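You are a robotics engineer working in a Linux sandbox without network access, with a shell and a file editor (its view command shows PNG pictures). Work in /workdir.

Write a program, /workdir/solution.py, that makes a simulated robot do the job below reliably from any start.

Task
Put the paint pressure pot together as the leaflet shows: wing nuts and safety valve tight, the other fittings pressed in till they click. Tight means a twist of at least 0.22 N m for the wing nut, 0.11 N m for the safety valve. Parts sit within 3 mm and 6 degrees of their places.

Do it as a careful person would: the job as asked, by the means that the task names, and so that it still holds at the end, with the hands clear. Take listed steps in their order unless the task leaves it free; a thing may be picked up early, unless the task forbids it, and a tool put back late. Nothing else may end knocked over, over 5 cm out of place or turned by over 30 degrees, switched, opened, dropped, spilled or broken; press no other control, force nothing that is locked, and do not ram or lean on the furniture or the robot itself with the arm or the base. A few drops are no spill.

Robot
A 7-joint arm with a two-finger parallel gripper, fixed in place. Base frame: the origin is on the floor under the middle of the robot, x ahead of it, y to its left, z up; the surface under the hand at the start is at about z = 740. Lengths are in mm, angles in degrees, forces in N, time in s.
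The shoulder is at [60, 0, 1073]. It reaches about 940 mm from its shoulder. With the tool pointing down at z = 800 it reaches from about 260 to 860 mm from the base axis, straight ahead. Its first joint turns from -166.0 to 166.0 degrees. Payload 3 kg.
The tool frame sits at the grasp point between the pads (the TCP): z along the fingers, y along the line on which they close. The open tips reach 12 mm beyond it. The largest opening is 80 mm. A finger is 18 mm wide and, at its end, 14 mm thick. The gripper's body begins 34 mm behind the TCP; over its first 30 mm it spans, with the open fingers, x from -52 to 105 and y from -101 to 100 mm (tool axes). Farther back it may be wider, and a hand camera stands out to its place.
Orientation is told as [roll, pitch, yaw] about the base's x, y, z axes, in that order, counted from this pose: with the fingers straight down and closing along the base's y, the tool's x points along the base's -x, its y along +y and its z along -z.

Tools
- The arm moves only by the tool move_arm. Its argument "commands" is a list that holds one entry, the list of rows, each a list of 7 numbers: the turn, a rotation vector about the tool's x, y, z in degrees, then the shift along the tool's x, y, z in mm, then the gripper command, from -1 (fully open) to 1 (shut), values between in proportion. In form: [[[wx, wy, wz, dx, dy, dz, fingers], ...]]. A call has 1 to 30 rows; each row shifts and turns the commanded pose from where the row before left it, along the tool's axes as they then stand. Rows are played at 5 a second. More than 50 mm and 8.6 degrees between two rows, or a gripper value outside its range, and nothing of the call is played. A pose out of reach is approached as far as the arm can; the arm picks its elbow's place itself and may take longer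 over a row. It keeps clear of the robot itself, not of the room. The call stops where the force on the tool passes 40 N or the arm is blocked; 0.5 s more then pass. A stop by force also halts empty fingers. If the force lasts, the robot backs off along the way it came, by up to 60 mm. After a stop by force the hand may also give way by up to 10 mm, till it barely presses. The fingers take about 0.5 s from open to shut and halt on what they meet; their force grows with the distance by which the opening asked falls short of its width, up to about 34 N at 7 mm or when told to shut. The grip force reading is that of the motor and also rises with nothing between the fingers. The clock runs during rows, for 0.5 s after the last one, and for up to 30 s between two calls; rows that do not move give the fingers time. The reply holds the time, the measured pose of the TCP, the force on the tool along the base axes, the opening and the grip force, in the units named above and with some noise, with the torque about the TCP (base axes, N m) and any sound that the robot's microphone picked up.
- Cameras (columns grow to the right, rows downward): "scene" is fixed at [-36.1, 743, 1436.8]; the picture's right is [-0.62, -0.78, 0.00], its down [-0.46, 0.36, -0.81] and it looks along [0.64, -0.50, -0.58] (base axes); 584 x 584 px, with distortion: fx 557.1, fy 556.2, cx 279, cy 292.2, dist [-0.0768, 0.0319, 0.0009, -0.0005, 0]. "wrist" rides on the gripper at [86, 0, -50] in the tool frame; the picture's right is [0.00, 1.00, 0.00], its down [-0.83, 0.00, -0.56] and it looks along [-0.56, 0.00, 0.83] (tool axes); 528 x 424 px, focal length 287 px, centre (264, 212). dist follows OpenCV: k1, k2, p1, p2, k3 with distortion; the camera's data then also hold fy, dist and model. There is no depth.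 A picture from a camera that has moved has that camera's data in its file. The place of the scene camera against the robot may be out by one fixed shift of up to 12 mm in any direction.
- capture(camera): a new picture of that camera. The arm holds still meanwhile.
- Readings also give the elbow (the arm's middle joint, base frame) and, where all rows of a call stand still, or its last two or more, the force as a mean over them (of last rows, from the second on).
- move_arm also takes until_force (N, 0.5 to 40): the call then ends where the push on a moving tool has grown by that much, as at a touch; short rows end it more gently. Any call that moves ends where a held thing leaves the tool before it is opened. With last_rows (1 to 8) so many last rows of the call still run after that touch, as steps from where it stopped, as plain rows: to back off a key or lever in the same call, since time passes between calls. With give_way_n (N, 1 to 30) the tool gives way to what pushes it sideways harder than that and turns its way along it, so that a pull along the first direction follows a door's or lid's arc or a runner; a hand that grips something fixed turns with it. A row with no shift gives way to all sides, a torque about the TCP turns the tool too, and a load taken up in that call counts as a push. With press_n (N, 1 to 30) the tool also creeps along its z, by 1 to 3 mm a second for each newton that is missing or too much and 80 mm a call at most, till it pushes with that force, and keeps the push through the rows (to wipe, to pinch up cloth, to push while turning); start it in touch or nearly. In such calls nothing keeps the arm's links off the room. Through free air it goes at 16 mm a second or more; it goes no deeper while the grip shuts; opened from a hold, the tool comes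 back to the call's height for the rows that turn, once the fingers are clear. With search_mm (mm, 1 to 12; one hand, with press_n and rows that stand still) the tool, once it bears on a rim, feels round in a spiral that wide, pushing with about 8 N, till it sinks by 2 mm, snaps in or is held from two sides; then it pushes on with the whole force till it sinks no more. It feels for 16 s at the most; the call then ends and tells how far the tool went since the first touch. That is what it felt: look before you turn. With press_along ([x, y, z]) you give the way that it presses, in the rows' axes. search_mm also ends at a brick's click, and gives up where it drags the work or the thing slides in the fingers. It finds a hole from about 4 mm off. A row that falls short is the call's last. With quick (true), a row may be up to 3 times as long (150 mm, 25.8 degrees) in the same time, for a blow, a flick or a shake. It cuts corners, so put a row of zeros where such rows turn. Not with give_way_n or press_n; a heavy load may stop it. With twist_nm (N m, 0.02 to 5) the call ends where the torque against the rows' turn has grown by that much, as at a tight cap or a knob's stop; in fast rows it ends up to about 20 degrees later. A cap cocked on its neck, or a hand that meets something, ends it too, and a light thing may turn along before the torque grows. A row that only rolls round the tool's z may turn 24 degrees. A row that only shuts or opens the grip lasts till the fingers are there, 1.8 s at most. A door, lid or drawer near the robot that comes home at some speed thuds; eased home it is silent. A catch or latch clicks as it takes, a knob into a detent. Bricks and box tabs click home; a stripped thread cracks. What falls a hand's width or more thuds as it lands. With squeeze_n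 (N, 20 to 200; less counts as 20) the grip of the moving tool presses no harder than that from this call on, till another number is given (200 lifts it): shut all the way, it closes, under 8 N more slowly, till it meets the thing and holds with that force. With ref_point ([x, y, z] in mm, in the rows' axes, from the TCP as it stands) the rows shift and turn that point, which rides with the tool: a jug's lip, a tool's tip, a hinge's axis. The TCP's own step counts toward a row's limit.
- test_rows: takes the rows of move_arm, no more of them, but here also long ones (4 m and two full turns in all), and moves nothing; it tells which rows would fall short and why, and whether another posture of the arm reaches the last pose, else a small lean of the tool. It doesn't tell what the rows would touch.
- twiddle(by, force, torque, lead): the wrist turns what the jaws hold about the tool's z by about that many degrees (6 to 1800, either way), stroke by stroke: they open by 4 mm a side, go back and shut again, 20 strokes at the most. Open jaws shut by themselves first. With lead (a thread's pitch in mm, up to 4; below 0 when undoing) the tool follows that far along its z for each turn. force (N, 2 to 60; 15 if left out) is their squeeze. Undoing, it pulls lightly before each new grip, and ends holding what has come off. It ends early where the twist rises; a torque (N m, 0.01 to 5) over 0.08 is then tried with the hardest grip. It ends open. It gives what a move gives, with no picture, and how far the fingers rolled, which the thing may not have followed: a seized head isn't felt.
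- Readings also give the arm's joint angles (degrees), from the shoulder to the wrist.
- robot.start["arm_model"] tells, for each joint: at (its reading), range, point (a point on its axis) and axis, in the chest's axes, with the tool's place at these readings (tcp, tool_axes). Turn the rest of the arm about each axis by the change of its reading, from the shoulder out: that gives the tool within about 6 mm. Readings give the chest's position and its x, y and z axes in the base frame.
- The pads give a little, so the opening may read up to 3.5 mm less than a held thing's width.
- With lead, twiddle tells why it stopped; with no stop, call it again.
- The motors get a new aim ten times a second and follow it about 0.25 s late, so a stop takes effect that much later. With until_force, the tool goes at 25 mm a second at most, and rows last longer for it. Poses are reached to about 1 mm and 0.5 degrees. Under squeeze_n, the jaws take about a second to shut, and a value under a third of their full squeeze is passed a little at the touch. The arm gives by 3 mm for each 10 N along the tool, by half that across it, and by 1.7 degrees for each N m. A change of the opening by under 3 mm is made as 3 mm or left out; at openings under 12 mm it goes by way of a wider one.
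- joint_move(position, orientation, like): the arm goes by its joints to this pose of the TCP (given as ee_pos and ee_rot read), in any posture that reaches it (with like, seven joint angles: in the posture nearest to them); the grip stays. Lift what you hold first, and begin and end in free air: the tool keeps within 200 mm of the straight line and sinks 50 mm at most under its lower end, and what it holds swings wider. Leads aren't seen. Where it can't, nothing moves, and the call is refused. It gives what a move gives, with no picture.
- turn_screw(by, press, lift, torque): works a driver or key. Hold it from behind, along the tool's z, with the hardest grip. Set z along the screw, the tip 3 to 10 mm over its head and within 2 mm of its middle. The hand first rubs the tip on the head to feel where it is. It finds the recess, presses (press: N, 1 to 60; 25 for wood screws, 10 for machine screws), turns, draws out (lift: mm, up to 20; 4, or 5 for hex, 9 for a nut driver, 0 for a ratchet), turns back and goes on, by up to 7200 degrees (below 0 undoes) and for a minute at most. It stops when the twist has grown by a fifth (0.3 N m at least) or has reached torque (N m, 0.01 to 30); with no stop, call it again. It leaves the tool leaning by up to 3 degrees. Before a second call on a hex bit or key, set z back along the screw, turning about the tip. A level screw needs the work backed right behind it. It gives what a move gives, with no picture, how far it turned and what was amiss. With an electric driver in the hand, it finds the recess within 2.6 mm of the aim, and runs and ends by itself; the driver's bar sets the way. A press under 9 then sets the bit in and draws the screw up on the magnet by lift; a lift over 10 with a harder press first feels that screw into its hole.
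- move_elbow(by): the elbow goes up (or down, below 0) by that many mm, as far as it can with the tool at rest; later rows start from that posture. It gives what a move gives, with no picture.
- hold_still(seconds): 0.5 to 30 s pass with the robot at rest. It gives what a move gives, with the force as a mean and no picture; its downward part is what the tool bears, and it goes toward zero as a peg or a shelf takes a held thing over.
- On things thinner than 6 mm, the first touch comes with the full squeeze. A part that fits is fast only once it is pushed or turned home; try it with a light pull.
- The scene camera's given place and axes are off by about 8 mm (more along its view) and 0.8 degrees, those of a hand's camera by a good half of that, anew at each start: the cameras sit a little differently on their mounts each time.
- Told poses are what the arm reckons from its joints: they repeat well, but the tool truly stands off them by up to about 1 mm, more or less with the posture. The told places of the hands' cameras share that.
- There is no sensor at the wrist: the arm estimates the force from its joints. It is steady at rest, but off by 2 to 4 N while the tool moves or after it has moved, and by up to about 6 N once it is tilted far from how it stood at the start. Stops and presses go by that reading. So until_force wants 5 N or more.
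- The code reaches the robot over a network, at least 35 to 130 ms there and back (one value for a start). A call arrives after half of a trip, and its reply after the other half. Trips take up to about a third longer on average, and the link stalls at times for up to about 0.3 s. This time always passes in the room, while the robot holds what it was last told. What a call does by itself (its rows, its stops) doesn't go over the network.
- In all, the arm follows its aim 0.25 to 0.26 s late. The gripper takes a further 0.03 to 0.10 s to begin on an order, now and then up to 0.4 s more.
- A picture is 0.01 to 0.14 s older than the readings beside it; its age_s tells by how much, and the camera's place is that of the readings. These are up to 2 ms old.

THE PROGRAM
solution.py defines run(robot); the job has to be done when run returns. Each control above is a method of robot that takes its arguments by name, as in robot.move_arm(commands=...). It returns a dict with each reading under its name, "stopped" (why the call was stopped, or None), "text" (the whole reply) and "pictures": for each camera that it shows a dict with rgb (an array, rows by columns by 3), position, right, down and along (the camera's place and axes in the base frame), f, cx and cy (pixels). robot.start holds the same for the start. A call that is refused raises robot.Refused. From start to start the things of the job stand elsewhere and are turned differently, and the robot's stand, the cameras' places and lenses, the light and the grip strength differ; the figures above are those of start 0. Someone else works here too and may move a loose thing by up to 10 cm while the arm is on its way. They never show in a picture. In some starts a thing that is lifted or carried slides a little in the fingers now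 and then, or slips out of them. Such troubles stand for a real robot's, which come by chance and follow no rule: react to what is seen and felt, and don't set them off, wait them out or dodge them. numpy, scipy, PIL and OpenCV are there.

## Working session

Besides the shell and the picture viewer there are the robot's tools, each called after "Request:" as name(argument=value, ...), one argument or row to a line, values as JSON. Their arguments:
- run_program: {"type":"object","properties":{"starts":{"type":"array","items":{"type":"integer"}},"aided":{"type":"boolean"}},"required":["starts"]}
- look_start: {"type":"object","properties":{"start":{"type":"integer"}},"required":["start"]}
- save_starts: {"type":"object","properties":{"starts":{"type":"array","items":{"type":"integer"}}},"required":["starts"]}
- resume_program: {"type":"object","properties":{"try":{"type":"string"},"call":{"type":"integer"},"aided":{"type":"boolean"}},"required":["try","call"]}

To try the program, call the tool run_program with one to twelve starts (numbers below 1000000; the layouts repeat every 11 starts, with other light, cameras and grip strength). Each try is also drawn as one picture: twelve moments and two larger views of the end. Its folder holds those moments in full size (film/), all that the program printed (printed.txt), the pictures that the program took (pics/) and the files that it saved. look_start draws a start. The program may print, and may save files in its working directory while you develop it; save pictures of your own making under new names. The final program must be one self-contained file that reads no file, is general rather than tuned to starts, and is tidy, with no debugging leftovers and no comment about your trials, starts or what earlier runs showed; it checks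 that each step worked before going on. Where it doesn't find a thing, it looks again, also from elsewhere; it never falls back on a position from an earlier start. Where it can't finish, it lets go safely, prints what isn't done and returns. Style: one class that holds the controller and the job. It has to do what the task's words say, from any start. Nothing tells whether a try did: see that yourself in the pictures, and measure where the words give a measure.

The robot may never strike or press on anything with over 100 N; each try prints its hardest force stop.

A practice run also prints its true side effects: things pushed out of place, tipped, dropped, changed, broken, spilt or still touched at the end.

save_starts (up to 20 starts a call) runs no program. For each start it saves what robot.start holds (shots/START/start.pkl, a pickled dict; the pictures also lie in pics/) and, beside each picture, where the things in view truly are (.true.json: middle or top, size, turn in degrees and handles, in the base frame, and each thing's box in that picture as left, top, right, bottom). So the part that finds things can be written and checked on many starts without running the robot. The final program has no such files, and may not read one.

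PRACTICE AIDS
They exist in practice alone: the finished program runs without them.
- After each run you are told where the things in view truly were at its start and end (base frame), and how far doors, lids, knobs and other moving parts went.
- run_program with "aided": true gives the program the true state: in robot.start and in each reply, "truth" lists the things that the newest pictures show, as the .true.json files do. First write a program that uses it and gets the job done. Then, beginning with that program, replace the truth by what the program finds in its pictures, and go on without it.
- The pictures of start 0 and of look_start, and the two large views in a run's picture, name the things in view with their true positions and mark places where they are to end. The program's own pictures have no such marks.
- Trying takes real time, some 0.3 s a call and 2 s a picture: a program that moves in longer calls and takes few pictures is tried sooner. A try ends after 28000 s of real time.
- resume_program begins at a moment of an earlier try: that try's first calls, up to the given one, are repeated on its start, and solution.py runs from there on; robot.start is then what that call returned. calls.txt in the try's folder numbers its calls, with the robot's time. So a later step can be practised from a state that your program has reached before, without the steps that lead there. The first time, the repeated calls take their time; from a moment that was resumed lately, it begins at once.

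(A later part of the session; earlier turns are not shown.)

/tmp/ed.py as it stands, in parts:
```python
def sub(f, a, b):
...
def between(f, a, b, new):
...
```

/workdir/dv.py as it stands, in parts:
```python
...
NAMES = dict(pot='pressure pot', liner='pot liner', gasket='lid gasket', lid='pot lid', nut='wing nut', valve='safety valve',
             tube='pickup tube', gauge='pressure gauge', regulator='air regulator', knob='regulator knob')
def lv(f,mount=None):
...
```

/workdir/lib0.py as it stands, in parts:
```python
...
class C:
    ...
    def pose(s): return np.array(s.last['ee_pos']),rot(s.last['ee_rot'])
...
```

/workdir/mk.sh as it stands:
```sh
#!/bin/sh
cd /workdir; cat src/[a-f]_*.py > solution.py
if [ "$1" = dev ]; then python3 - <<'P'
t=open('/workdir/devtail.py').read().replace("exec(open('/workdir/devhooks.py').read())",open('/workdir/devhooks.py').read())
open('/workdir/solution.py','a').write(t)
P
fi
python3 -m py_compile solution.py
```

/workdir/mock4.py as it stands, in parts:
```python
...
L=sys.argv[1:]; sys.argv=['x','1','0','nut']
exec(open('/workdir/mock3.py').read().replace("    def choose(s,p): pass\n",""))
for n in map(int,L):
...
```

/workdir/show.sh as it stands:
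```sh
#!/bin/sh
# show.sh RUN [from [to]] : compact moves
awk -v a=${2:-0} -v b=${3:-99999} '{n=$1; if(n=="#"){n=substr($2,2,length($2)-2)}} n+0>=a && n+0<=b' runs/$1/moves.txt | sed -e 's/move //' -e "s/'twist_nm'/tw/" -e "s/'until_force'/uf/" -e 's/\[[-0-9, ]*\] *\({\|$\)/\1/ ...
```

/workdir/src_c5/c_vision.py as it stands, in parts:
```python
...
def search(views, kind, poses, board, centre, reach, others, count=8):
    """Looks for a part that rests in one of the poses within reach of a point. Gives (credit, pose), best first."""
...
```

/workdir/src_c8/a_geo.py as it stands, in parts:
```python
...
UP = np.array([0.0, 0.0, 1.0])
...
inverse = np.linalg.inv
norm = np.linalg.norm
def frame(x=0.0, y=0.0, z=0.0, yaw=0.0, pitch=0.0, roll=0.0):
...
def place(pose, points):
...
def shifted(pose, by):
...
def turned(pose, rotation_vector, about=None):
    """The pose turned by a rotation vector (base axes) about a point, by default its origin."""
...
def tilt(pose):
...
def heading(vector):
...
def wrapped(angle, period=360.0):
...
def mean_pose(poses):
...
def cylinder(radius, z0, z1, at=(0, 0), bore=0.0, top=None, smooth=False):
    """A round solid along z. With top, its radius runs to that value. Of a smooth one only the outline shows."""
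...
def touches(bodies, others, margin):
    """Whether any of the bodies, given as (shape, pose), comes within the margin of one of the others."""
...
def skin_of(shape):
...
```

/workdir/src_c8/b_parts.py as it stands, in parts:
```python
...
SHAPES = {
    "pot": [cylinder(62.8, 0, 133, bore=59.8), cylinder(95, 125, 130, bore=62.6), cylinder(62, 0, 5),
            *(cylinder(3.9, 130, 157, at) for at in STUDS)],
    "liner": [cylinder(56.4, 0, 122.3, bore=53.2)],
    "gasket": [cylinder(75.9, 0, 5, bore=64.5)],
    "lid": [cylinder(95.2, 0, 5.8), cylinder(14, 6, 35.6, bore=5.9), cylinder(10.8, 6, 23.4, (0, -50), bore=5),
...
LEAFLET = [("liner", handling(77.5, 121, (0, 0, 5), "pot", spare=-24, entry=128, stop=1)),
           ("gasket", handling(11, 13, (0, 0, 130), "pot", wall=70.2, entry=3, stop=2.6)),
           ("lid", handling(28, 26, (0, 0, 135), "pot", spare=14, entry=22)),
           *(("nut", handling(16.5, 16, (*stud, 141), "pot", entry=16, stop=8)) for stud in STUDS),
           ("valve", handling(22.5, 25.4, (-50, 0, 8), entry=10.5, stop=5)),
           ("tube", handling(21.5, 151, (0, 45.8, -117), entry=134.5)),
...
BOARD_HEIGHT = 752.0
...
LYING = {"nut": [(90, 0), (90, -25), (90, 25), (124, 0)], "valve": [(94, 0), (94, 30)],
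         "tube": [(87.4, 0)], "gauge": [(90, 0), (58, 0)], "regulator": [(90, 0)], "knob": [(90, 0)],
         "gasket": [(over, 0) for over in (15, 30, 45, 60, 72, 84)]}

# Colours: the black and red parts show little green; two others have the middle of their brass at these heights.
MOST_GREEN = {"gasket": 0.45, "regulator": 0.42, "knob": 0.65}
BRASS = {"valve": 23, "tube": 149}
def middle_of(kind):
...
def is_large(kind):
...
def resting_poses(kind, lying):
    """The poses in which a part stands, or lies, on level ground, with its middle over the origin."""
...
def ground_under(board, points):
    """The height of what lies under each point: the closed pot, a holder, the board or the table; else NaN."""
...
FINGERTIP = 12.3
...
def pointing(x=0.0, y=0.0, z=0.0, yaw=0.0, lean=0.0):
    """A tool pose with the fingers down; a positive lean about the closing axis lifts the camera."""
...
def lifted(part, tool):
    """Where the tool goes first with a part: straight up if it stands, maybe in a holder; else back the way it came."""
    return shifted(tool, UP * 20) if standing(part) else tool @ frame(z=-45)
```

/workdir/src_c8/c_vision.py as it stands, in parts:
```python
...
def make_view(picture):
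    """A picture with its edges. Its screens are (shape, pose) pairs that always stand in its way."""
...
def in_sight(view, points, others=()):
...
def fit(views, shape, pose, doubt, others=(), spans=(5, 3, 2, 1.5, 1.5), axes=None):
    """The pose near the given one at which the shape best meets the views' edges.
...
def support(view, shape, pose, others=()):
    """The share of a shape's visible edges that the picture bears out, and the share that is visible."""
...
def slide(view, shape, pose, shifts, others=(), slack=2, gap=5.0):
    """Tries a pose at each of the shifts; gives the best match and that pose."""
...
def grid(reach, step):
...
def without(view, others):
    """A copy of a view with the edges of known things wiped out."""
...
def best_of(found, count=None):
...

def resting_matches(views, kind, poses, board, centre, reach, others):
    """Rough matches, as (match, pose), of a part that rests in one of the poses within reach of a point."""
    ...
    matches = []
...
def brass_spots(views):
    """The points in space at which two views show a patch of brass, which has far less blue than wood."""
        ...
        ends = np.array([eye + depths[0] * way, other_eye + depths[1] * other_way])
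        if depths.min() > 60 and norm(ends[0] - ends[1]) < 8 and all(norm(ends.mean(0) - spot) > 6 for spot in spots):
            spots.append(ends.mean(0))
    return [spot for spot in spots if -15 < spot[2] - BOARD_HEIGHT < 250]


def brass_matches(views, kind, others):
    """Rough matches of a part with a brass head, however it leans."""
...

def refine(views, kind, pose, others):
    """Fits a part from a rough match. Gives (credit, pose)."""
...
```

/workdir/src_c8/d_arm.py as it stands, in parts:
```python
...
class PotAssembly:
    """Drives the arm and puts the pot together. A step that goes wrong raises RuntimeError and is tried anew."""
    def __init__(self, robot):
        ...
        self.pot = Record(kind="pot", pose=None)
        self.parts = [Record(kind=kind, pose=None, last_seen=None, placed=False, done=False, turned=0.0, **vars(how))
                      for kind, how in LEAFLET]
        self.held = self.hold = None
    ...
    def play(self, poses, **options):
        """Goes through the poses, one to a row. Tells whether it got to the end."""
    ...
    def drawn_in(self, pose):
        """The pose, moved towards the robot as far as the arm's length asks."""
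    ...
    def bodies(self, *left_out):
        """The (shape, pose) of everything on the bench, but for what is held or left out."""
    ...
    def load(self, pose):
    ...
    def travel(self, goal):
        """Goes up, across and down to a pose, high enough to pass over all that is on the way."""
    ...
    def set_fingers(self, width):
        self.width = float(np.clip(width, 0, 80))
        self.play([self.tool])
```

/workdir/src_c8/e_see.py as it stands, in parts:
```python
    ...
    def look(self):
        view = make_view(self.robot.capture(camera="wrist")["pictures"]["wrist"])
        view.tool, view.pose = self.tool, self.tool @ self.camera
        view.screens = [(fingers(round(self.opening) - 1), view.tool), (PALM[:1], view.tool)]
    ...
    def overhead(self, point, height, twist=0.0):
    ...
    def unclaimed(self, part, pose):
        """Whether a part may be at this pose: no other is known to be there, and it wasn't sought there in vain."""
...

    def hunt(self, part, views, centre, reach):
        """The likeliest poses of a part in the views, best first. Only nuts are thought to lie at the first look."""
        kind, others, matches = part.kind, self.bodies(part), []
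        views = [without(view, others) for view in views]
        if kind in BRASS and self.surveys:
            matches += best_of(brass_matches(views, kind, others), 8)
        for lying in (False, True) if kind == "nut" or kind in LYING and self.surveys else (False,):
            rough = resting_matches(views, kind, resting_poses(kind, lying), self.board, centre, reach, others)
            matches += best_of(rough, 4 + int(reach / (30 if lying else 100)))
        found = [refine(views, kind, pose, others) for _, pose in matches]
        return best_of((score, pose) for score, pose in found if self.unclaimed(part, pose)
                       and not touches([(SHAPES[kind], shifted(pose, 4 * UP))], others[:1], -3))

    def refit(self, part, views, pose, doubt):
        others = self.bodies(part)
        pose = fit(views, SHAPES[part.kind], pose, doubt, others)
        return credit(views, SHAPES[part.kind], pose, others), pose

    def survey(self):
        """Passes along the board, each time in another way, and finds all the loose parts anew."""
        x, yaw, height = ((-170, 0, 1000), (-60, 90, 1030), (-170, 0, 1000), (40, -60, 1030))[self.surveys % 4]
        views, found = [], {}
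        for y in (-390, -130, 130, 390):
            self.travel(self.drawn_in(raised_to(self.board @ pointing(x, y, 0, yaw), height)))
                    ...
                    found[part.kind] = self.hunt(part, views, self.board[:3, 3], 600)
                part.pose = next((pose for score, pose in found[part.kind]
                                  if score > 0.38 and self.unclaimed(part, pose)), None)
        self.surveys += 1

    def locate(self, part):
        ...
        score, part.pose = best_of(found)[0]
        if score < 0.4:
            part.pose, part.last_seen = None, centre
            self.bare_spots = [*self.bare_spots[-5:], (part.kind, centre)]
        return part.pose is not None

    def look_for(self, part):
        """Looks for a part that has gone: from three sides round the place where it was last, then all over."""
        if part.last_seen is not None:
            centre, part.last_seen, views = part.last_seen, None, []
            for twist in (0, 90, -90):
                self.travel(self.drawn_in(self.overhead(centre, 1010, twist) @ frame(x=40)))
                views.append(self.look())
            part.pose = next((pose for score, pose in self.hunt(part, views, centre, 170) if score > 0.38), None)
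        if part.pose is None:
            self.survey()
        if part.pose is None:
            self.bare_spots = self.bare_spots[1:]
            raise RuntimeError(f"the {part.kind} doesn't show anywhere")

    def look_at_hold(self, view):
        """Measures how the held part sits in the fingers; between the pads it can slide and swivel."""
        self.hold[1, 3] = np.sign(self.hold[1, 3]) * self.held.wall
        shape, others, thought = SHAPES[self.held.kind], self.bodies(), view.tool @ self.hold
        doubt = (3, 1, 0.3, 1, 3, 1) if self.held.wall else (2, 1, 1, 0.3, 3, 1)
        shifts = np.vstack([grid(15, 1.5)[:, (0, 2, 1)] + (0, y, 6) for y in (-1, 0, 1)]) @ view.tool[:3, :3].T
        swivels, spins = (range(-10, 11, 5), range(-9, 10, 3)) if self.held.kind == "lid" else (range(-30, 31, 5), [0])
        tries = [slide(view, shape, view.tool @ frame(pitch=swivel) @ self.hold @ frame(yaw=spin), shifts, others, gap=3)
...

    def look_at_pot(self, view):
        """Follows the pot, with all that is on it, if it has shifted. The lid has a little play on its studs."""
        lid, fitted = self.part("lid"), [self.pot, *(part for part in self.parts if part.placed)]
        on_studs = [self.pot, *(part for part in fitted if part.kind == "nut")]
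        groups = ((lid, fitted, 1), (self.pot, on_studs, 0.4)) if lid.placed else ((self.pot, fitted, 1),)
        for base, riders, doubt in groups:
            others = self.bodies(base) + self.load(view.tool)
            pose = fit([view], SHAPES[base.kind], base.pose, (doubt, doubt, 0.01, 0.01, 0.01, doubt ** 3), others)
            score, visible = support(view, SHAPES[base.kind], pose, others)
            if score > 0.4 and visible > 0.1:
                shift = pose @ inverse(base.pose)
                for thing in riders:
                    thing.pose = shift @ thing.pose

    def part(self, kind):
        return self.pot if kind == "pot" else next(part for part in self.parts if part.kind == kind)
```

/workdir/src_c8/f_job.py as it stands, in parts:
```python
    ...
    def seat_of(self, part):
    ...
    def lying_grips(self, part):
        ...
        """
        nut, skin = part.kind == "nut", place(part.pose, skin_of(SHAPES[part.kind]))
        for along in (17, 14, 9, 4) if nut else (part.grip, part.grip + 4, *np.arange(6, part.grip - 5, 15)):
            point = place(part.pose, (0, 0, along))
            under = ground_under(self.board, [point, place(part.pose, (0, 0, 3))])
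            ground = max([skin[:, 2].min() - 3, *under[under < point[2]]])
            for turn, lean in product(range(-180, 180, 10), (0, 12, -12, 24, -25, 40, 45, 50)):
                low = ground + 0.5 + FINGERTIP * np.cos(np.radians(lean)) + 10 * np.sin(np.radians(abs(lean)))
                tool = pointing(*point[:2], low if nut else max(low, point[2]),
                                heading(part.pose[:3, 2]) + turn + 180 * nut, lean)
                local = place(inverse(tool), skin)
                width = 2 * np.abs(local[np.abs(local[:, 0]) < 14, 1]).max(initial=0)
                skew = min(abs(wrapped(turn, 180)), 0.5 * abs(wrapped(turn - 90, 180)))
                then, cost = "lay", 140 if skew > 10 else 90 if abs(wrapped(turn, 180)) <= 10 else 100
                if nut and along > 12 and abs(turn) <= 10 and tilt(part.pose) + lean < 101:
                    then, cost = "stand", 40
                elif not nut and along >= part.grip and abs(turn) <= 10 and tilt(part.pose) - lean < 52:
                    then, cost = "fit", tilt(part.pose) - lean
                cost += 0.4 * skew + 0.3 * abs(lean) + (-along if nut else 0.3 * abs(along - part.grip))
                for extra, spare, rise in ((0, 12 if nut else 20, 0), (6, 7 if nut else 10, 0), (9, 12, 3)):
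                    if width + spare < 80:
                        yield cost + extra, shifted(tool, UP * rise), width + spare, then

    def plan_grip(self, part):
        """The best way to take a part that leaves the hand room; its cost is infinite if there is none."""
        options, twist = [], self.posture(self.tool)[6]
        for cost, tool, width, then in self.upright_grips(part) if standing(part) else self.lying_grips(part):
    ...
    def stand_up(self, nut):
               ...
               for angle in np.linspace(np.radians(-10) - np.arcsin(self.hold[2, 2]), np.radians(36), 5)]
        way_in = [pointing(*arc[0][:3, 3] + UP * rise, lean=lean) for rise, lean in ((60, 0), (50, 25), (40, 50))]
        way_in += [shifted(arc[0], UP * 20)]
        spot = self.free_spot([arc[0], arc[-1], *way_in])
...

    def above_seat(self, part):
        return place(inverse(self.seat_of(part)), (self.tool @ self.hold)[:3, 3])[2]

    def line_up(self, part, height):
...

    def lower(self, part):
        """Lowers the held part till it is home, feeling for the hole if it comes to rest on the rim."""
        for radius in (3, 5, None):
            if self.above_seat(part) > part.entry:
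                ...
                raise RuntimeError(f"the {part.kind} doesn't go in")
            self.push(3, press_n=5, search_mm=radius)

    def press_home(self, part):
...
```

View /tmp/m.png

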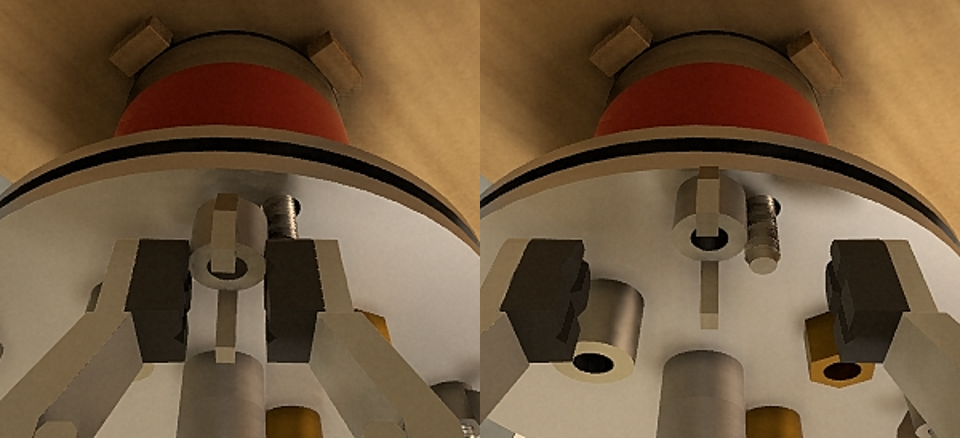

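```bash
cd /workdir; ./mk.sh; cat dv.py; cat ed.py; sed -n 1,200p mock3.py | cut -c1-220
```

```text
"""dev helpers on top of the src parts"""
import glob,pickle,sys,json
for f in sorted(glob.glob('/workdir/src/[a-c]_*.py')): exec(compile(open(f).read(),f,'exec'))
np.set_printoptions(precision=2,suppress=True,linewidth=170)
D0=np.array([3.37,-2.42,-4.42,-0.05,0.27,-0.21])
def mount(d): return shifted(turned(np.eye(4),d[3:]),d[:3])
def pk(f,d=D0):
    p=pickle.load(open(f,'rb')); v=make_view(p); v.pose=v.told@mount(d); v.name=f.split('/')[-1]
    v.tool=np.eye(4); v.tool[:3,3],v.tool[:3,:3]=p['pose']; v.opening=p.get('opening',80); v.truth=p.get('truth'); return v
def overlay(v,things,sc=2,crop=None,flip=True):
    im=cv2.resize((255*(v.rgb[...,::-1]/255.)**.7).astype(np.uint8),None,fx=sc,fy=sc,interpolation=cv2.INTER_CUBIC)
    for i,(sh,T) in enumerate(things):
        P,N,_=contour(v,sh,T,[t for j,t in enumerate(things) if j!=i],gap=3)
        if len(P)<2: continue
        uv=project(v,P)[0]; m,c=nearest_edges(v,uv,N,1.5); g=c*np.exp(-.5*(m/.9)**2)
        for u,k in zip(uv,g): cv2.circle(im,tuple(np.clip(((u+.5)*sc-.5)*16,-1e5,1e5).astype(int).tolist()),11,(0,255,0) if k>.4 else (255,0,255),-1,cv2.LINE_AA,4)
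    if crop is not None:
        c=((project(v,np.array(crop[0],float))[0])*sc).astype(int); h=crop[1]
        im=cv2.copyMakeBorder(im,h,h,h,h,cv2.BORDER_CONSTANT); c=np.clip(c,0,v.size*sc).astype(int); im=im[c[1]:c[1]+2*h,c[0]:c[0]+2*h]
    return np.ascontiguousarray(im[::-1,::-1]) if flip and v.size[0]!=v.size[1] else im
def sheet(ims,cols,out='/tmp/m.png',labels=None):
    ims=list(ims)
    for im,l in zip(ims,labels or []): cv2.putText(im,str(l),(3,13),0,.45,(255,255,0),1,cv2.LINE_AA)
    while len(ims)%cols: ims.append(ims[0]*0)
    cv2.imwrite(out,np.vstack([np.hstack(ims[i:i+cols]) for i in range(0,len(ims),cols)]))
def desc(T): return '%s tilt %.1f yaw %.1f'%(T[:3,3].round(1),tilt(T),heading(T[:3,0]))
NAMES = dict(pot='pressure pot', liner='pot liner', gasket='lid gasket', lid='pot lid', nut='wing nut', valve='safety valve',
             tube='pickup tube', gauge='pressure gauge', regulator='air regulator', knob='regulator knob')
def lv(f,mount=None):
    p=pickle.load(open(f,'rb')); v=make_view(p); v.told=v.pose; v.p=p; v.pose=v.told@(p['mount'] if mount is None else mount); v.name=f.split('/')[-2][4:]+'/'+f[-8:-4]; v.n=int(f[-8:-4])
    v.tool=np.eye(4); v.tool[:3,3],v.tool[:3,:3]=p['pose']; v.opening=p['opening']; v.truth=p['truth'] or []
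    v.screens=[(fingers(round(v.opening)-2),v.tool),(PALM[:1],v.tool)]; return v
def dataset(run):
    fs=sorted(glob.glob(run+'/v0*.pkl')); last=pickle.load(open(fs[-1],'rb'))
    return [lv(f,last['mount']) for f in fs],last['board']
def truepose(kind,t):
    P=skin_of(SHAPES[kind]); m=(P.min(0)+P.max(0))/2
    R=frame(yaw=t['yaw']+(0 if kind=='nut' else 90),roll=t['tilt'] if kind=='nut' else 0)
    return shifted(R,np.array(t['centre'])-R[:3,:3]@m)
def plain(v,c,h,sc):
    return overlay(v,[],sc,(c,h))
def sub(f, a, b):
    s=open(f).read(); assert s.count(a)==1,(f,a,s.count(a))
    open(f,'w').write(s.replace(a,b))
def between(f, a, b, new):
    s=open(f).read(); i=s.index(a); j=s.index(b,i) if b else len(s)
    open(f,'w').write(s[:i]+new+s[j:])
G='/workdir/src/a_geo.py'; V='/workdir/src/c_vision.py'; B='/workdir/src/b_parts.py'; D='/workdir/src/d_arm.py'; E='/workdir/src/e_see.py'; F='/workdir/src/f_job.py'
"""kinematic run of fetch+bring for fallen parts, with collision checks: mock3.py seed count kind layouts..."""
from mock import *
import collections
class Sim(PotAssembly):
    def look(s): return Record(tool=s.tool)
    def locate(s,p): return True
    def look_at_hold(s,v): pass
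    def look_at_pot(s,v): pass
    def unwind(s): pass
    def look_for(s,p): raise RuntimeError('lost')
    def choose(s,p): pass
    def set_fingers(s,w):
        s.width=w; p=s.target
        if w==p.shut and not s.held:
            loc=place(inverse(s.tool)@p.pose,skin_of(SHAPES[p.kind])); y=loc[(abs(loc[:,0])<10)&(loc[:,2]<12.3),1]
            s.opening=p.width if s.grip.then=='fit' else np.ptp(y) if len(y) else 0
        else: s.opening=w
    def pick(s,p,g):
        s.grip=g; s.trail.append(g.then+'%.0f'%norm(s.posture(g.tool)[3:6])); super().pick(p,g)
    def let_go(s,share):
        p=s.held; super().let_go(share)
        if tilt(p.pose)>45:
            L=resting_poses(p.kind,True); P=max(L,key=lambda P:P[:3,2]@p.pose[:3,2]); c=place(p.pose,middle_of(p.kind)); p.pose=shifted(P,(*c[:2],752))
    def stand_up(s,n):
        super().stand_up(n); n.pose=raised_to(n.pose,752)
    def play(s,poses,until_force=None,**k):
        if not s.held: s.opening=s.width
        for T in poses:
            n=1+int(apart(s.tool,T)/10); A=s.tool; r=turn_of(T@inverse(A))
            if not s.in_reach(T) and norm(s.wrist(T)[:3,3]-s.shoulder)>719: s.hits.add('reach@'+sys._getframe(2).f_code.co_name)
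            for f in np.linspace(0,1,n+1)[1:]:
                Q=shifted(turned(A,f*r),f*(T-A)[:3,3]); B=s.bodies(s.target)
                what='hand' if touches(s.hand(Q,s.opening),B,-.2) else 'load' if touches(s.load(shifted(Q,UP*1.0)),B,-.5) else None
                if what=='load' and sys._getframe(1).f_code.co_name=='stand_up': what=None
                if what:
                    if until_force and not s.held or until_force and T[2,3]<A[2,3]: return False
                    fr=sys._getframe(1); names=[]
                    while fr and len(names)<3: names.append(fr.f_code.co_name); fr=fr.f_back
                    s.hits.add(what+'@'+'<'.join(names)+str([(i,j,[m for m,so in enumerate(b[0]) if touches([h],[([so],b[1])],-.2)]) for i,h in enumerate(s.hand(Q,s.opening)) for j,b in enumerate(B) if touches([h],[b],-.
                s.tool=Q
        return True
rng=np.random.default_rng(int(sys.argv[1])); kind=sys.argv[3]; tally=collections.Counter()
for n in map(int,sys.argv[4:]):
  for k in range(int(sys.argv[2])):
    s=job(n); s.__class__=Sim; s.hits=set(); s.trail=[]
    for p in s.parts:
        if p.kind==kind: break
        p.pose=s.seat_of(p); p.placed=True
    s.target=p; a=place(inverse(s.board),(p.pose if p.pose is not None else s.board@frame(-170,300))[:3,3]); 
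    while True:
        P=resting_poses(kind,kind in LYING and (kind!='knob' or rng.random()<.5)); c=a*rng.uniform(.3,1)+rng.normal(0,50,3)
        if kind=='nut':
            P=resting_poses(kind,rng.random()<.75); f=rng.random(); c=np.array([*(f*np.array(STUDS[rng.integers(4)])+(1-f)*np.array([-110,240])),0])+rng.normal(0,35,3)
        c=c; c=place(s.board,c*(1,1,0)); c[2]=ground_under(s.board,[c])[0]
        T=shifted(P[rng.integers(len(P))],c); p.pose=None
        if np.isfinite(c[2]) and c[2]<760 and not touches([(SHAPES[kind],shifted(T,UP*1.5))],s.bodies(),1): break
    p.pose=T; s.tool=s.overhead(s.board[:3,3],1100); t0=time.time(); res='ok'
    try: s.fetch(p); s.bring(p)
    except RuntimeError as e: res=str(e)
    tally[res if not s.hits else 'hit']+=1
    if res!='ok' or s.hits or 'nudge' in s.trail: print(n,place(inverse(s.board),c)[:2],'t%.0f h%.0f'%(tilt(T),heading((inverse(s.board)@T)[:3,2])),s.trail,res,s.hits or '','%.0fs'%(time.time()-t0),flush=True)
print(kind,dict(tally))
```

```bash
cd /workdir; cat > t31.py <<'E'
from dv import *
import time
views=[lv('runs/038_start84/v%04d.pkl'%n) for n in (412,414,417)]
p=views[0].p; board=p['board']
print([(np.round(t['centre']).tolist(),t['tilt'],t['yaw']) for t in views[0].truth if t['name']=='wing nut'])
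others=[(BOARD+STANDS+ROOM,board)]+[(SHAPES[k],T) for k,T in p['things'] if T is not None]
vs=[without(v,others) for v in views]
centre=np.array([430,52,770.])
for lying in (0,1):
    t=time.time(); r=resting_matches(vs,'nut',resting_poses('nut',lying),board,centre,170,others)
    for s,T in best_of(r,6):
        s2,T2=refine(vs,'nut',T,others); print(lying,'%.2f'%s,place(T,middle_of('nut')).round(),'-> %.2f'%s2,place(T2,middle_of('nut')).round(),round(tilt(T2)))
    print(time.time()-t)
E
python3 t31.py
```

```text
[([714.0, 36.0, 904.0], 0, -153.0), ([598.0, 155.0, 904.0], 0, 8.0), ([597.0, 37.0, 904.0], 0, -164.0), ([450.0, 54.0, 760.0], 123, 117.0)]
0 0.29 [407.  78. 751.] -> 0.14 [408.  83. 751.] 7
0 0.27 [407. 108. 751.] -> 0.14 [408. 112. 746.] 2
0 0.25 [407. 161. 751.] -> 0.13 [408. 167. 745.] 4
0 0.22 [575.  95. 904.] -> 0.04 [573.  95. 904.] 8
0 0.18 [443.  36. 763.] -> 0.12 [444.  33. 762.] 11
0 0.17 [404.  85. 751.] -> 0.13 [407.  91. 753.] 10
2.420382261276245
1 0.31 [446.  49. 763.] -> 0.14 [450.  51. 760.] 82
1 0.29 [446.  45. 763.] -> 0.14 [448.  47. 762.] 98
1 0.23 [572.  85. 901.] -> 0.04 [571.  85. 900.] 90
1 0.22 [450.  55. 760.] -> 0.29 [450.  53. 759.] 123
1 0.22 [450.  55. 760.] -> 0.18 [449.  53. 757.] 94
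1 0.21 [407. 177. 751.] -> 0.07 [407. 175. 752.] 93
8.835995435714722
```

```bash
cd /workdir; cat > t32.py <<'E'
from dv import *
import re
for r in sorted(sum((glob.glob(a) for a in sys.argv[1:]),[])):
    L=open(r+'/log.txt').read().splitlines(); S={}
    for i,l in enumerate(L):
        m=re.match(r'\[(\d+)\] locate (\w+) (True|False)',l)
        if m:
            sc=[]
            for k in L[i-2:i]:
                a=re.search(r'refit \w+ ([\d.]+)',k); b=re.search(r'hunt \w+ \[([\d.]+)',k)
                if k.startswith('[%s]'%m[1]): sc+=[float(x[1]) for x in (a,b) if x]
            S.setdefault(m[2],[]).append(max(sc)*(1 if m[3]=='True' else -1))
    fs=sorted(glob.glob(r+'/v0*.pkl')); v=lv(fs[12]); 
    hs=[l.split('hunt nut')[1] for l in L if 'hunt nut' in l][0]
    print(r[5:],'faint %.2f'%v.faint,'nut min %.2f med %.2f'%(min(S['nut']),np.median(S['nut'])),' '.join('%s %.2f'%(k[:3],min(x)) for k,x in S.items() if k!='nut'),'| survey',hs)
E
python3 t32.py 'runs/03[6-8]_*' runs/032_start67
```

```text
032_start67 faint 0.17 nut min 0.53 med 0.69 lin 0.81 gas 0.88 lid 0.83 val 0.62 tub 0.73 gau 0.87 reg 0.56 kno 0.80 | survey  [0.62, 0.62, 0.61, 0.6, 0.59, 0.58]
036_start79 faint 0.14 nut min 0.61 med 0.68 lin 0.81 gas 0.88 lid 0.86 | survey  [0.66, 0.66, 0.62, 0.62, 0.62, 0.59]
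036_start87 faint 0.15 nut min 0.58 med 0.65 lin 0.81 gas 0.88 lid 0.84 val 0.62 tub 0.69 gau 0.88 reg 0.67 kno 0.83 | survey  [0.66, 0.64, 0.64, 0.63, 0.6, 0.6]
037_start80 faint 0.18 nut min -0.17 med 0.52 lin 0.74 gas 0.77 lid 0.84 val 0.55 tub 0.71 gau 0.76 reg 0.63 kno 0.70 | survey  [0.6, 0.6, 0.55, 0.53, 0.53, 0.52]
037_start82 faint 0.20 nut min 0.45 med 0.54 lin 0.64 gas 0.73 lid 0.83 val 0.49 tub 0.66 gau 0.81 reg 0.57 kno 0.61 | survey  [0.54, 0.54, 0.52, 0.52, 0.46, 0.44]
037_start83 faint 0.22 nut min 0.55 med 0.61 lin 0.79 gas 0.83 lid 0.86 val 0.58 tub 0.72 gau 0.94 reg 0.67 kno 0.77 | survey  [0.69, 0.68, 0.68, 0.67, 0.67, 0.63]
037_start85 faint 0.17 nut min 0.55 med 0.64 lin 0.72 gas 0.85 lid 0.79 val 0.58 tub 0.72 gau 0.82 reg 0.70 kno 0.78 | survey  [0.66, 0.64, 0.64, 0.58, 0.58, 0.57]
038_start81 faint 0.13 nut min 0.61 med 0.69 lin 0.81 gas 0.90 lid 0.80 | survey  [0.67, 0.67, 0.64, 0.63, 0.62, 0.61]
038_start84 faint 0.27 nut min 0.41 med 0.52 lin 0.69 gas 0.70 lid 0.81 | survey  [0.53, 0.53, 0.5, 0.49, 0.46, 0.46]
038_start86 faint 0.12 nut min 0.61 med 0.70 lin 0.77 gas 0.89 lid 0.84 val 0.67 tub 0.74 gau 0.85 reg 0.71 kno 0.86 | survey  [0.72, 0.66, 0.66, 0.66, 0.6, 0.58]
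038_start90 faint 0.18 nut min 0.57 med 0.63 lin 0.79 gas 0.84 lid 0.85 val 0.62 tub 0.71 gau 0.93 reg 0.66 kno 0.82 | survey  [0.63, 0.61, 0.6, 0.58, 0.58, 0.57]
038_start93 faint 0.12 nut min 0.60 med 0.70 lin 0.83 gas 0.87 lid 0.82 val 0.66 tub 0.71 gau 0.90 reg 0.72 kno 0.81 | survey  [0.64, 0.63, 0.62, 0.62, 0.56, 0.56]
038_start96 faint 0.15 nut min 0.54 med 0.64 lin 0.75 gas 0.84 lid 0.84 val 0.64 tub 0.75 gau 0.81 reg 0.67 kno 0.82 | survey  [0.64, 0.63, 0.63, 0.58, 0.58, 0.57]
```

```bash
cd /workdir; cat > solution.py <<'E'
import numpy as np, pickle
def run(robot):
    P=[robot.capture(camera='wrist') for i in range(4)]
    A=[p['pictures']['wrist']['rgb'].astype(float) for p in P]
    print([p.get('time_s') for p in P], [round((A[0]-a).std(),2) for a in A], [a.mean().round(2) for a in A])
    pickle.dump([p['pictures']['wrist'] for p in P],open('four.pkl','wb'))
E
```

```text
(no output)
```

Request:
run_program(
  starts=[84],
  aided=true,
)

```text
start 84: the program ran to its end; ended at 0 s after 4 calls; force stops 0; side effects: none; picture: runs/040_start84/film.png
truly, at the start (base frame, mm): pot liner middle [760.0, -343.0, 813.0], turned 28.0 degrees; lid gasket middle [696.0, -105.0, 766.0], turned -90.0 degrees; pot lid middle [671.0, 335.0, 782.0], turned -90.0 degrees; wing nut middle [464.0, 465.0, 760.0], turned -76.0 degrees; wing nut middle [578.0, 503.0, 760.0], turned -94.0 degrees; wing nut middle [539.0, 480.0, 760.0], turned 99.0 degrees; wing nut middle [432.0, 54.0, 749.0], turned 103.0 degrees; pickup tube middle [506.0, -75.0, 837.0], turned -90.0 degrees; air regulator middle [506.0, -140.0, 789.0], turned -90.0 degrees; regulator knob middle [522.0, 243.0, 763.0], turned -98.0 degrees; pressure gauge middle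 [572.0, -79.0, 773.0], turned -167.0 degrees; safety valve middle [506.0, -275.0, 785.0], turned -90.0 degrees; pressure pot middle [656.0, 95.0, 831.0], turned -90.0 degrees; paint pot board middle [621.0, 95.0, 776.0], turned -90.0 degrees
truly, at the end (base frame, mm): pot liner middle [760.0, -343.0, 813.0], turned 28.0 degrees; lid gasket middle [696.0, -105.0, 766.0], turned -90.0 degrees; pot lid middle [671.0, 335.0, 782.0], turned -90.0 degrees; wing nut middle [464.0, 465.0, 760.0], turned -76.0 degrees; wing nut middle [578.0, 503.0, 760.0], turned -94.0 degrees; wing nut middle [539.0, 480.0, 760.0], turned 99.0 degrees; wing nut middle [432.0, 54.0, 749.0], turned 103.0 degrees; pickup tube middle [506.0, -75.0, 837.0], turned -90.0 degrees; air regulator middle [506.0, -140.0, 789.0], turned -90.0 degrees; regulator knob middle [522.0, 243.0, 763.0], turned -98.0 degrees; pressure gauge middle [572.0, -79.0, 773.0], turned -167.0 degrees; safety valve middle [506.0, -275.0, 785.0], turned -90.0 degrees; pressure pot middle [656.0, 95.0, 831.0], turned -90.0 degrees; paint pot board middle [621.0, 95.0, 776.0], turned -90.0 degrees
[None, None, None, None] [np.float64(0.0), np.float64(6.7), np.float64(5.35), np.float64(4.9)] [np.float64(115.18), np.float64(102.17), np.float64(106.52), np.float64(108.18)]
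```

```bash
cd /workdir; ./mk.sh; cat > t33.py <<'E'
from dv import *
P=pickle.load(open('runs/040_start84/four.pkl','rb'))
for n in (1,2,3,4):
    v=make_view({**P[0],'rgb':np.mean([p['rgb'] for p in P[:n]],0)}); print(n,v.faint)
A=[p['rgb'].astype(float) for p in P]
for a in A[1:]: print((A[0]-a*A[0].mean()/a.mean()).std())
print({k:v for k,v in P[0].items() if k!='rgb'})
E
python3 t33.py
```

```text
1 0.36728620529174805
2 0.31529348343610764
3 0.29413890093564987
4 0.28321240097284317
4.386132373106133
4.200691350250149
4.114276903017339
{'position': array([ 290.2,  159.2, 1153.1]), 'right': array([ 0.,  1., -0.]), 'down': array([ 0.83, -0.  ,  0.56]), 'along': array([ 0.56, -0.  , -0.83]), 'f': 286.6, 'cx': 264.0, 'cy': 212.0, 'age_s': 0.119}
```

```bash
cd /workdir; grep -n "passed\|40 N\|blocked" runs/038_start93/moves.txt | cut -c1-20; n=$(grep "passed\|40 N\|blocked" runs/038_start93/moves.txt | head -1 | cut -d' ' -f1); ./show.sh 038_start93 $((n-3)) $((n+4)) | grep -v refit | cut -c1-200; grep -n "force" runs/038_start93/printed.txt | head
```

```text
418:236 move 1  t 49
543:308 move 1  t 66
233 5 {uf: 5} t 496.4 [274.1, 439.9, 764.5] [0.2, 0.1, 85.1] F [0.2, 1.3, 1.5] T [-0.27, 0.13, -0.15] op 54.6 0.0 {'row 4: the force on the tool changed by as much as was asked; the com
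234 4 {uf: 5} t 497.7 [274.2, 439.8, 764.4] [0.0, 0.0, 85.1] F [0.3, 1.2, 0.5] T [-0.28, 0.17, -0.09] op 54.7 0.1 {'row 4: the force on the tool changed by as much as was asked; the com
235 4 {uf: 5} t 499.0 [274.2, 439.8, 764.4] [0.0, 0.0, 85.1] F [0.1, 1.2, 0.6] T [-0.24, 0.12, -0.07] op 54.7 0.0 {'row 4: the force on the tool changed by as much as was asked; the com
236 1  t 499.8 [274.1, 439.8, 764.4] [0.1, 0.0, 84.6] F [0.5, -0.6, 2.8] T [-0.05, 0.08, 0.16] op 52.7 0.1 {'row 1: the force on the tool passed its limit at 40 N (the readings are from
237 10 {uf: 18} t 502.4 [274.2, 439.9, 809.8] [0.0, 0.0, 84.7] F [-0.3, 0.7, -2.0] T [-0.11, 0.18, -0.23] op 39.2 37.6 
# [237] pick nut op 39.2 hold [-16.6   0.4   4.2] [1.0, -0.01, -0.0]
238 21  t 507.4 [203.3, 659.8, 831.3] [0.0, -0.1, -176.0] F [0.1, 1.4, 0.5] T [-0.17, 0.3, 0.02] op 39.2 36.7 
239 10  t 510.0 [202.6, 660.2, 792.4] [0.0, 50.0, -175.3] F [-0.9, -0.5, -0.2] T [0.05, 0.11, 0.2] op 39.2 37.3 
240 2  t 510.9 [202.5, 659.2, 780.0] [0.0, 50.0, -175.8] F [-0.5, 0.7, 0.1] T [-0.15, 0.23, 0.06] op 39.2 37.2 
```

```bash
cd /workdir; cat > /tmp/e1.py <<'E'
exec(open('/tmp/ed.py').read())
sub(D,'''        self.width = float(np.clip(width, 0, 80))
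        self.play([self.tool])
''','''        """Opens or shuts the fingers; if their tips catch on the ground, once more a little higher."""
        self.width = float(np.clip(width, 0, 80))
        if not self.play([self.tool]):
            self.play([shifted(self.tool, UP * 0.6)])
''')
sub(E,'''        view = make_view(self.robot.capture(camera="wrist")["pictures"]["wrist"])
''','''        """A view from the hand's camera. Up to three pictures are averaged if they are grainy."""
        shots = []
        for _ in range(3):
            picture = self.robot.capture(camera="wrist")["pictures"]["wrist"]
            shots.append(picture["rgb"])
            view = make_view({**picture, "rgb": np.mean(shots, 0)})
            if view.faint < 0.19:
                break
''')
between(V,'def brass_matches','def refine','''def tumbled_matches(views, kind, spots, others):
    """Rough matches of a part, however it leans, with its brass head or else its middle at one of the spots."""
    anchor, step, reach = (UP * BRASS[kind], 6, 4) if kind in BRASS else (middle_of(kind), 18, 8)
    turns = [frame(yaw=yaw, roll=over) @ frame(yaw=spin) @ frame(*-anchor) for over in range(0, 181, step)
             for yaw in np.linspace(0, 360, 1 + int(360 / step * np.sin(np.radians(over))), endpoint=False)
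             for spin in range(0, 180, 30 if kind == "nut" else 180)]
    matches = []
    for spot in spots:
        seeing = [(view, grid(reach, 2) @ view.pose[:3, :3].T) for view in views
                  if in_sight(view, spot[None], others)[0]]
        if seeing and not touches([([cylinder(0.1, 0, 0.1)], frame(*spot))], others, 2):
            poses = [shifted(turn, spot) for turn in turns if spot[2] + turn[2, 3] > BOARD_HEIGHT - 20]
            tries = [[slide(view, SHAPES[kind], pose, shifts, slack=3) for view, shifts in seeing] for pose in poses]
            tries = best_of(((np.mean([match for match, _ in row]), row) for row in tries), 4)
            matches += [(match, mean_pose([pose for _, pose in row])) for match, row in tries]
    return matches


''')
sub(V,'''        if depths.min() > 60 and norm(ends[0] - ends[1]) < 8 and all(norm(ends.mean(0) - spot) > 6 for spot in spots):
            spots.append(ends.mean(0))
    return [spot for spot in spots if -15 < spot[2] - BOARD_HEIGHT < 250]
''','''        if depths.min() > 60 and norm(ends[0] - ends[1]) < 8 and -15 < ends[0, 2] - BOARD_HEIGHT < 250:
            spots.append(ends.mean(0))
    return distinct(spots, 6)
''')
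sub(V,'''def resting_matches(''','''def distinct(spots, gap):
    kept = []
    for spot in spots:
        if all(norm(spot - other) > gap for other in kept):
            kept.append(spot)
    return kept


def resting_matches(''')
between(E,'    def hunt(','    def refit(','''    def hunt(self, part, views, centre, reach):
        """The likeliest poses of a part in the views, best first.

        At the first look only nuts are thought to lie. Later, a small part may also lean in any way.
        """
        def judged(matches):
            found = (refine(views, kind, pose, others) for _, pose in matches)
            return best_of((score, pose) for score, pose in found if self.unclaimed(part, pose)
                           and not touches([(SHAPES[kind], shifted(pose, 4 * UP))], others[:1], -3))

        kind, others, matches = part.kind, self.bodies(part), []
        views = [without(view, others) for view in views]
        for lying in (False, True) if kind == "nut" or kind in LYING and self.surveys else (False,):
            rough = resting_matches(views, kind, resting_poses(kind, lying), self.board, centre, reach, others)
            matches += best_of(rough, 4 + int(reach / (30 if lying else 100)))
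        found = judged(matches)
        if self.surveys and not is_large(kind) and (kind in BRASS or not found or found[0][0] < 0.45):
            middles = [place(pose, middle_of(kind)) for _, pose in best_of(matches) if self.unclaimed(part, pose)]
            spots = brass_spots(views) if kind in BRASS else distinct(middles, 15)[:4]
            found += judged(best_of(tumbled_matches(views, kind, spots, others), 10))
        return best_of(found)

''')
E
python3 /tmp/e1.py; grep -n "def is_large" -A2 src/b_parts.py; python3 -c "
from dv import *
print({k:round(SHAPES[k][0].size) for k in SHAPES})"
cat > t31.py <<'E'
from dv import *
import time
for f in 'def': exec(compile(open(glob.glob('/workdir/src/%s_*.py'%f)[0]).read(),f,'exec')) if 0 else None
exec(open('/workdir/solution.py').read())
def job(v):
    s=PotAssembly.__new__(PotAssembly); p=v.p; s.board=p['board']; s.surveys=1; s.bare_spots=[]; s.held=None
    th=p['things']; s.pot=Record(kind='pot',pose=th[0][1])
    s.parts=[Record(kind=k,pose=T,placed=T is not None and T[2,3]>880 or k=='liner',**vars(h)) for (k,T),(_,h) in zip(th[1:],LEAFLET)]
    return s
if __name__=='__main__':
    views=[lv('runs/%s/v%04d.pkl'%(sys.argv[1],int(n))) for n in sys.argv[4:]]; kind=sys.argv[2]
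    s=job(views[0]); part=next(p for p in s.parts if p.kind==kind and not p.placed); part.pose=None
    tr=[t for t in views[0].truth if t['name']==NAMES[kind] and t['centre'][2]<880]
    print([(np.round(t['centre']).tolist(),t['tilt'],t['yaw']) for t in tr])
    t=time.time()
    for sc,T in s.hunt(part,views,np.array(tr[0]['centre'])+5,int(sys.argv[3]))[:5]: print('%.2f'%sc,place(T,middle_of(kind)).round(),round(tilt(T)))
    print('%.0f s'%(time.time()-t))
E
./mk.sh; python3 t31.py 038_start84 nut 170 412 414 417;  python3 t31.py 038_start84 nut 20 398
```

```text
87:def is_large(kind):
88-    return SHAPES[kind][0].size > 50
89-
{'pot': 91, 'liner': 83, 'gasket': 76, 'lid': 95, 'nut': 10, 'valve': 14, 'tube': 13, 'gauge': 23, 'regulator': 21, 'knob': 19}
[([450.0, 54.0, 760.0], 123, 117.0)]
0.29 [450.  53. 759.] 123
0.24 [559. -73. 761.] 88
0.18 [449.  54. 758.] 92
0.17 [448.  48. 761.] 92
0.16 [408.  80. 756.] 15
22 s
[([431.0, 54.0, 749.0], 84, 103.0)]
0.38 [432.  54. 749.] 83
0.38 [432.  54. 749.] 83
0.38 [432.  53. 749.] 83
0.37 [432.  54. 749.] 82
0.25 [427.  65. 753.] 93
3 s
```

```bash
cd /workdir; cat > /tmp/e2.py <<'E'
exec(open('/tmp/ed.py').read())
between(E,'    def look_for(','    def look_at_hold(','''    def look_for(self, part):
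        """Looks for a part that has gone: from three sides round the place where it was last, then all over.

        If it shows clearly nowhere, the best hint so far is taken, for a closer look to decide.
        """
        if part.last_seen is not None:
            centre, part.last_seen, views = part.last_seen, None, []
            for twist in (0, 90, -90):
                self.travel(self.drawn_in(self.overhead(centre, 1010, twist) @ frame(x=40)))
                views.append(self.look())
            found = self.hunt(part, views, centre, 170)
            part.pose, part.hints = self.likeliest(part, found, 0.38), part.hints + found
        if part.pose is None:
            self.survey()
        if part.pose is None:
            part.pose = self.likeliest(part, part.hints, 0.2)
        if part.pose is None:
            self.bare_spots = self.bare_spots[1:]
            raise RuntimeError(f"the {part.kind} doesn't show anywhere")

''')
sub(E,'''    def refit(self''','''    def likeliest(self, part, found, least):
        return next((pose for score, pose in best_of(found) if score > least and self.unclaimed(part, pose)), None)

    def refit(self''')
sub(E,'''                part.pose = next((pose for score, pose in found[part.kind]
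                                  if score > 0.38 and self.unclaimed(part, pose)), None)
''','''                part.pose = self.likeliest(part, found[part.kind], 0.38)
                part.hints += found[part.kind] if part.pose is None else []
''')
sub(E,'''        if score < 0.4:
            part.pose, part.last_seen = None, centre
            self.bare_spots = [*self.bare_spots[-5:], (part.kind, centre)]
''','''        if score < 0.33:
            part.pose, part.last_seen = None, centre
            self.bare_spots = [*self.bare_spots[-9:], (part.kind, centre)]
        else:
            part.hints = []
''')
sub(D,'''        self.parts = [Record(kind=kind, pose=None, last_seen=None, placed=False, done=False, turned=0.0, **vars(how))
                      for kind, how in LEAFLET]''','''        self.parts = [Record(kind=kind, pose=None, last_seen=None, hints=[], placed=False, done=False, turned=0.0,
                             **vars(how)) for kind, how in LEAFLET]''')
between(E,'    def look_at_pot(','    def part(','''    def look_at_pot(self, view):
        """Follows the pot, with all that is on it, if it has shifted or turned. The lid has a little play."""
        lid, fitted = self.part("lid"), [self.pot, *(part for part in self.parts if part.placed)]
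        on_studs = [self.pot, *(part for part in fitted if part.kind == "nut")]
        groups = ((lid, fitted, 1), (self.pot, on_studs, 0.4)) if lid.placed else ((self.pot, fitted, 1),)
        for base, riders, doubt in groups:
            shape, others = SHAPES[base.kind], self.bodies(*riders if base is lid else (base,)) + self.load(view.tool)
            yaws = (0, 4, -4, 8, -8, 12, -12) if base is lid else (0,)
            poses = [fit([view], shape, base.pose @ frame(yaw=yaw), (doubt, doubt, 0.01, 0.01, 0.01, doubt ** 3),
                         others) for yaw in yaws]
            scores, visible = np.array([support(view, shape, pose, others) for pose in poses]).T
            best = np.argmax(scores - 0.04 * np.sign(np.abs(yaws)))
            if scores[best] > 0.4 and visible[best] > 0.1:
                shift = poses[best] @ inverse(base.pose)
                for thing in riders:
                    thing.pose = shift @ thing.pose

''')
sub(E,"self.bodies(*riders if base is lid else (base,))","self.bodies(base)")
E
python3 /tmp/e2.py; ./mk.sh
cat > t34.py <<'E'
from t31 import *
import re
rng=np.random.default_rng(0); bad=0; n=0; rec=[]
for r in sorted(sum((glob.glob(a) for a in sys.argv[1:]),[])):
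    calls=sorted({int(m[1]) for m in re.finditer(r'\[(\d+)\] look_at_pot',open(r+'/log.txt').read())})
    for c in calls:
        f=r+'/v%04d.pkl'%c
        v=lv(f); s=job(v); lid=s.part('lid')
        if not lid.placed or v.p['held']=='lid': continue
        if v.p['held']:
            s.held=next(p for p in s.parts if p.kind==v.p['held'] and not p.placed); s.hold=v.p['hold']
        s.look_at_pot(v); T0=lid.pose.copy(); y0=wrapped(heading(T0[:3,0])-heading(v.p['things'][3][1][:3,0]))
        a=rng.choice([-1,1])*rng.uniform(3,12); R=T0@frame(yaw=a)@inverse(T0)
        for t in [s.pot,*s.parts]:
            if t is s.pot or t.placed: t.pose=R@t.pose
        s.look_at_pot(v); e=wrapped(heading(lid.pose[:3,0])-heading(T0[:3,0])); n+=1
        if abs(y0)>1.5 or abs(e)>1: bad+=1; print(r[5:],c,v.p['held'],'jump %.1f'%y0,'perturb %.1f left %.1f'%(a,e))
print(n,bad)
E
python3 t34.py 'runs/038_start8[146]' runs/038_start93 | tail -30
```

```text
038_start81 406 None jump -2.8 perturb 10.3 left -0.2
038_start86 550 None jump -0.1 perturb -7.1 left -6.4
038_start93 462 None jump -0.0 perturb -7.8 left -8.4
038_start93 473 regulator jump 0.3 perturb -10.1 left -10.1
038_start93 480 None jump -0.0 perturb -9.6 left -9.6
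038_start93 492 knob jump -0.1 perturb -9.4 left -9.4
59 6
```

```bash
cd /workdir; cat > /tmp/e3.py <<'E'
exec(open('/tmp/ed.py').read())
sub(F,'''        """Lowers the held part till it is home, feeling for the hole if it comes to rest on the rim."""
        for radius in (3, 5, None):''','''        """Lowers the held part till it is home. If it rests on the rim it is aimed anew, then felt into place."""
        for radius in (0, 3, 5, None):''')
sub(F,'''            self.push(3, press_n=5, search_mm=radius)
''','''            if radius:
                self.feel_for_seat(part, radius)
            elif self.above_seat(part) > part.entry - 2:
                self.line_up(part, part.entry + 3)
''')
sub(F,'''    def lower(self, part):''','''    def feel_for_seat(self, part, radius):
        """Rubs the held part round on the rim till it sinks. As that may drag the pot, it looks where the part went."""
        self.push(3, press_n=5, search_mm=radius)
        view = self.look()
        self.look_at_hold(view)
        self.look_at_pot(view)
        if norm(self.off_seat(part)[:2]) > 5:
            raise RuntimeError(f"the {part.kind} went down beside its seat")

    def lower(self, part):''')
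sub(F,'''    def above_seat(self, part):
        return place(inverse(self.seat_of(part)), (self.tool @ self.hold)[:3, 3])[2]
''','''    def off_seat(self, part):
        return place(inverse(self.seat_of(part)), (self.tool @ self.hold)[:3, 3])

    def above_seat(self, part):
        return self.off_seat(part)[2]
''')
between(F,'        nut, skin = part.kind == "nut", place(part.pose','    def plan_grip','''        nut, skin = part.kind == "nut", place(part.pose, skin_of(SHAPES[part.kind]))
        spots = NUT_PINCHES if nut else [(0, z) for z in (part.grip, part.grip + 4, *np.arange(6, part.grip - 5, 15))]
        for across, along in spots:
            point = place(part.pose, (across, 0, along))
            under = ground_under(self.board, [point, place(part.pose, (0, 0, 3))])
            ground = max([skin[:, 2].min() - 3, *under[under < point[2]]])
            for turn, lean in product(range(-180, 180, 10), (0, 12, -12, 24, -25, -27, 40, 45, 50)):
                low = ground + 0.5 + FINGERTIP * np.cos(np.radians(lean)) + 10 * np.sin(np.radians(abs(lean)))
                tool = pointing(*point[:2], low if nut else max(low, point[2]),
                                heading(part.pose[:3, 2]) + turn + 180 * nut, lean)
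                local = place(inverse(tool), skin)
                width = 2 * np.abs(local[np.abs(local[:, 0]) < 14, 1]).max(initial=0)
                skew = min(abs(wrapped(turn, 180)), 0.5 * abs(wrapped(turn - 90, 180)))
                then, cost = "lay", 140 if skew > 10 else 90 if abs(wrapped(turn, 180)) <= 10 else 100
                if nut and not across and along > 12 and abs(turn) <= 10 and tilt(part.pose) + lean < 101:
                    then, cost = "stand", 40
                elif not nut and along >= part.grip and abs(turn) <= 10 and tilt(part.pose) - lean < 52:
                    then, cost = "fit", tilt(part.pose) - lean
                cost += 0.4 * skew + 0.3 * abs(lean)
                cost += abs(along - 17) - 17 + 2 * abs(across) if nut else 0.3 * abs(along - part.grip)
                for extra, spare, rise in ((0, 12 if nut else 20, 0), (6, 7 if nut else 10, 0), (9, 12, 3)):
                    if width + spare < 80:
                        yield cost + extra, shifted(tool, UP * rise), width + spare, then

''')
sub(B,'''# Colours: the black''','''# Where a lying nut can be pinched: across its axis and along it.
NUT_PINCHES = [(0, 17), (0, 14), (0, 21), (0, 9), (0, 4), (0, -4), *product((-22, -15, 15, 22), (4, 12, 20))]

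# Colours: the black''')
sub(B,"else tool @ frame(z=-45)","else tool @ frame(z=-36)")
sub(F,"((60, 0), (50, 25), (40, 50))]","((34, 0), (31, 25), (28, 50))]")
sub(F,"way_in += [shifted(arc[0], UP * 20)]","way_in += [shifted(arc[0], UP * 16)]")
E
python3 /tmp/e3.py; ./mk.sh
python3 - <<'E'
s=open('/workdir/mock3.py').read()
s=s.replace("        c=c; c=place","        if os.environ.get('NEAR'): a_=rng.uniform(90,270); c=rng.uniform(92,118)*np.array([np.cos(np.radians(a_)),np.sin(np.radians(a_)),0])\n        c=c; c=place").replace("import collections","import collections,os")
s=s.replace("if res!='ok' or s.hits or 'nudge' in s.trail: print(n,","if res!='ok' or s.hits or os.environ.get('NEAR'): print(n,'r%.0f'%norm(place(inverse(s.board),c)[:2]),")
open('/workdir/mock3.py','w').write(s)
E
(NEAR=1 timeout 560 python3 mock3.py 1 6 nut 4 > /tmp/a.txt 2>&1 &  NEAR=1 timeout 560 python3 mock3.py 2 6 nut 7 > /tmp/b.txt 2>&1; wait); cut -c1-170 /tmp/a.txt /tmp/b.txt
```

```text
4 r106 [-74. -76.] t124 h-165 [] the hand can't get at the nut  61s
4 r117 [-117.    5.] t124 h-30 ['lay25', 'lay0', 'stand0', 'fit0'] ok  20s
4 r116 [-109.  -40.] t90 h90 ['lay12', 'stand0', 'fit0'] ok  31s
4 r112 [-112.   -4.] t90 h120 ['lay27', 'stand0', 'fit0'] ok  25s
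4 r104 [-39. -97.] t90 h-30 [] the hand can't get at the nut  62s
4 r105 [-48.  93.] t0 h0 [] the hand can't get at the nut  3s
nut {"the hand can't get at the nut": 3, 'ok': 3}
7 r96 [-94. -19.] t90 h-30 [] the hand can't get at the nut  54s
7 r112 [ -38. -106.] t0 h0 [] the hand can't get at the nut  2s
7 r103 [-92. -45.] t124 h-30 [] the hand can't get at the nut  56s
7 r98 [-97.  -7.] t0 h0 [] the hand can't get at the nut  2s
7 r97 [-93.  28.] t0 h0 [] the hand can't get at the nut  2s
7 r112 [ -22. -109.] t0 h0 [] the hand can't get at the nut  2s
nut {"the hand can't get at the nut": 6}
```

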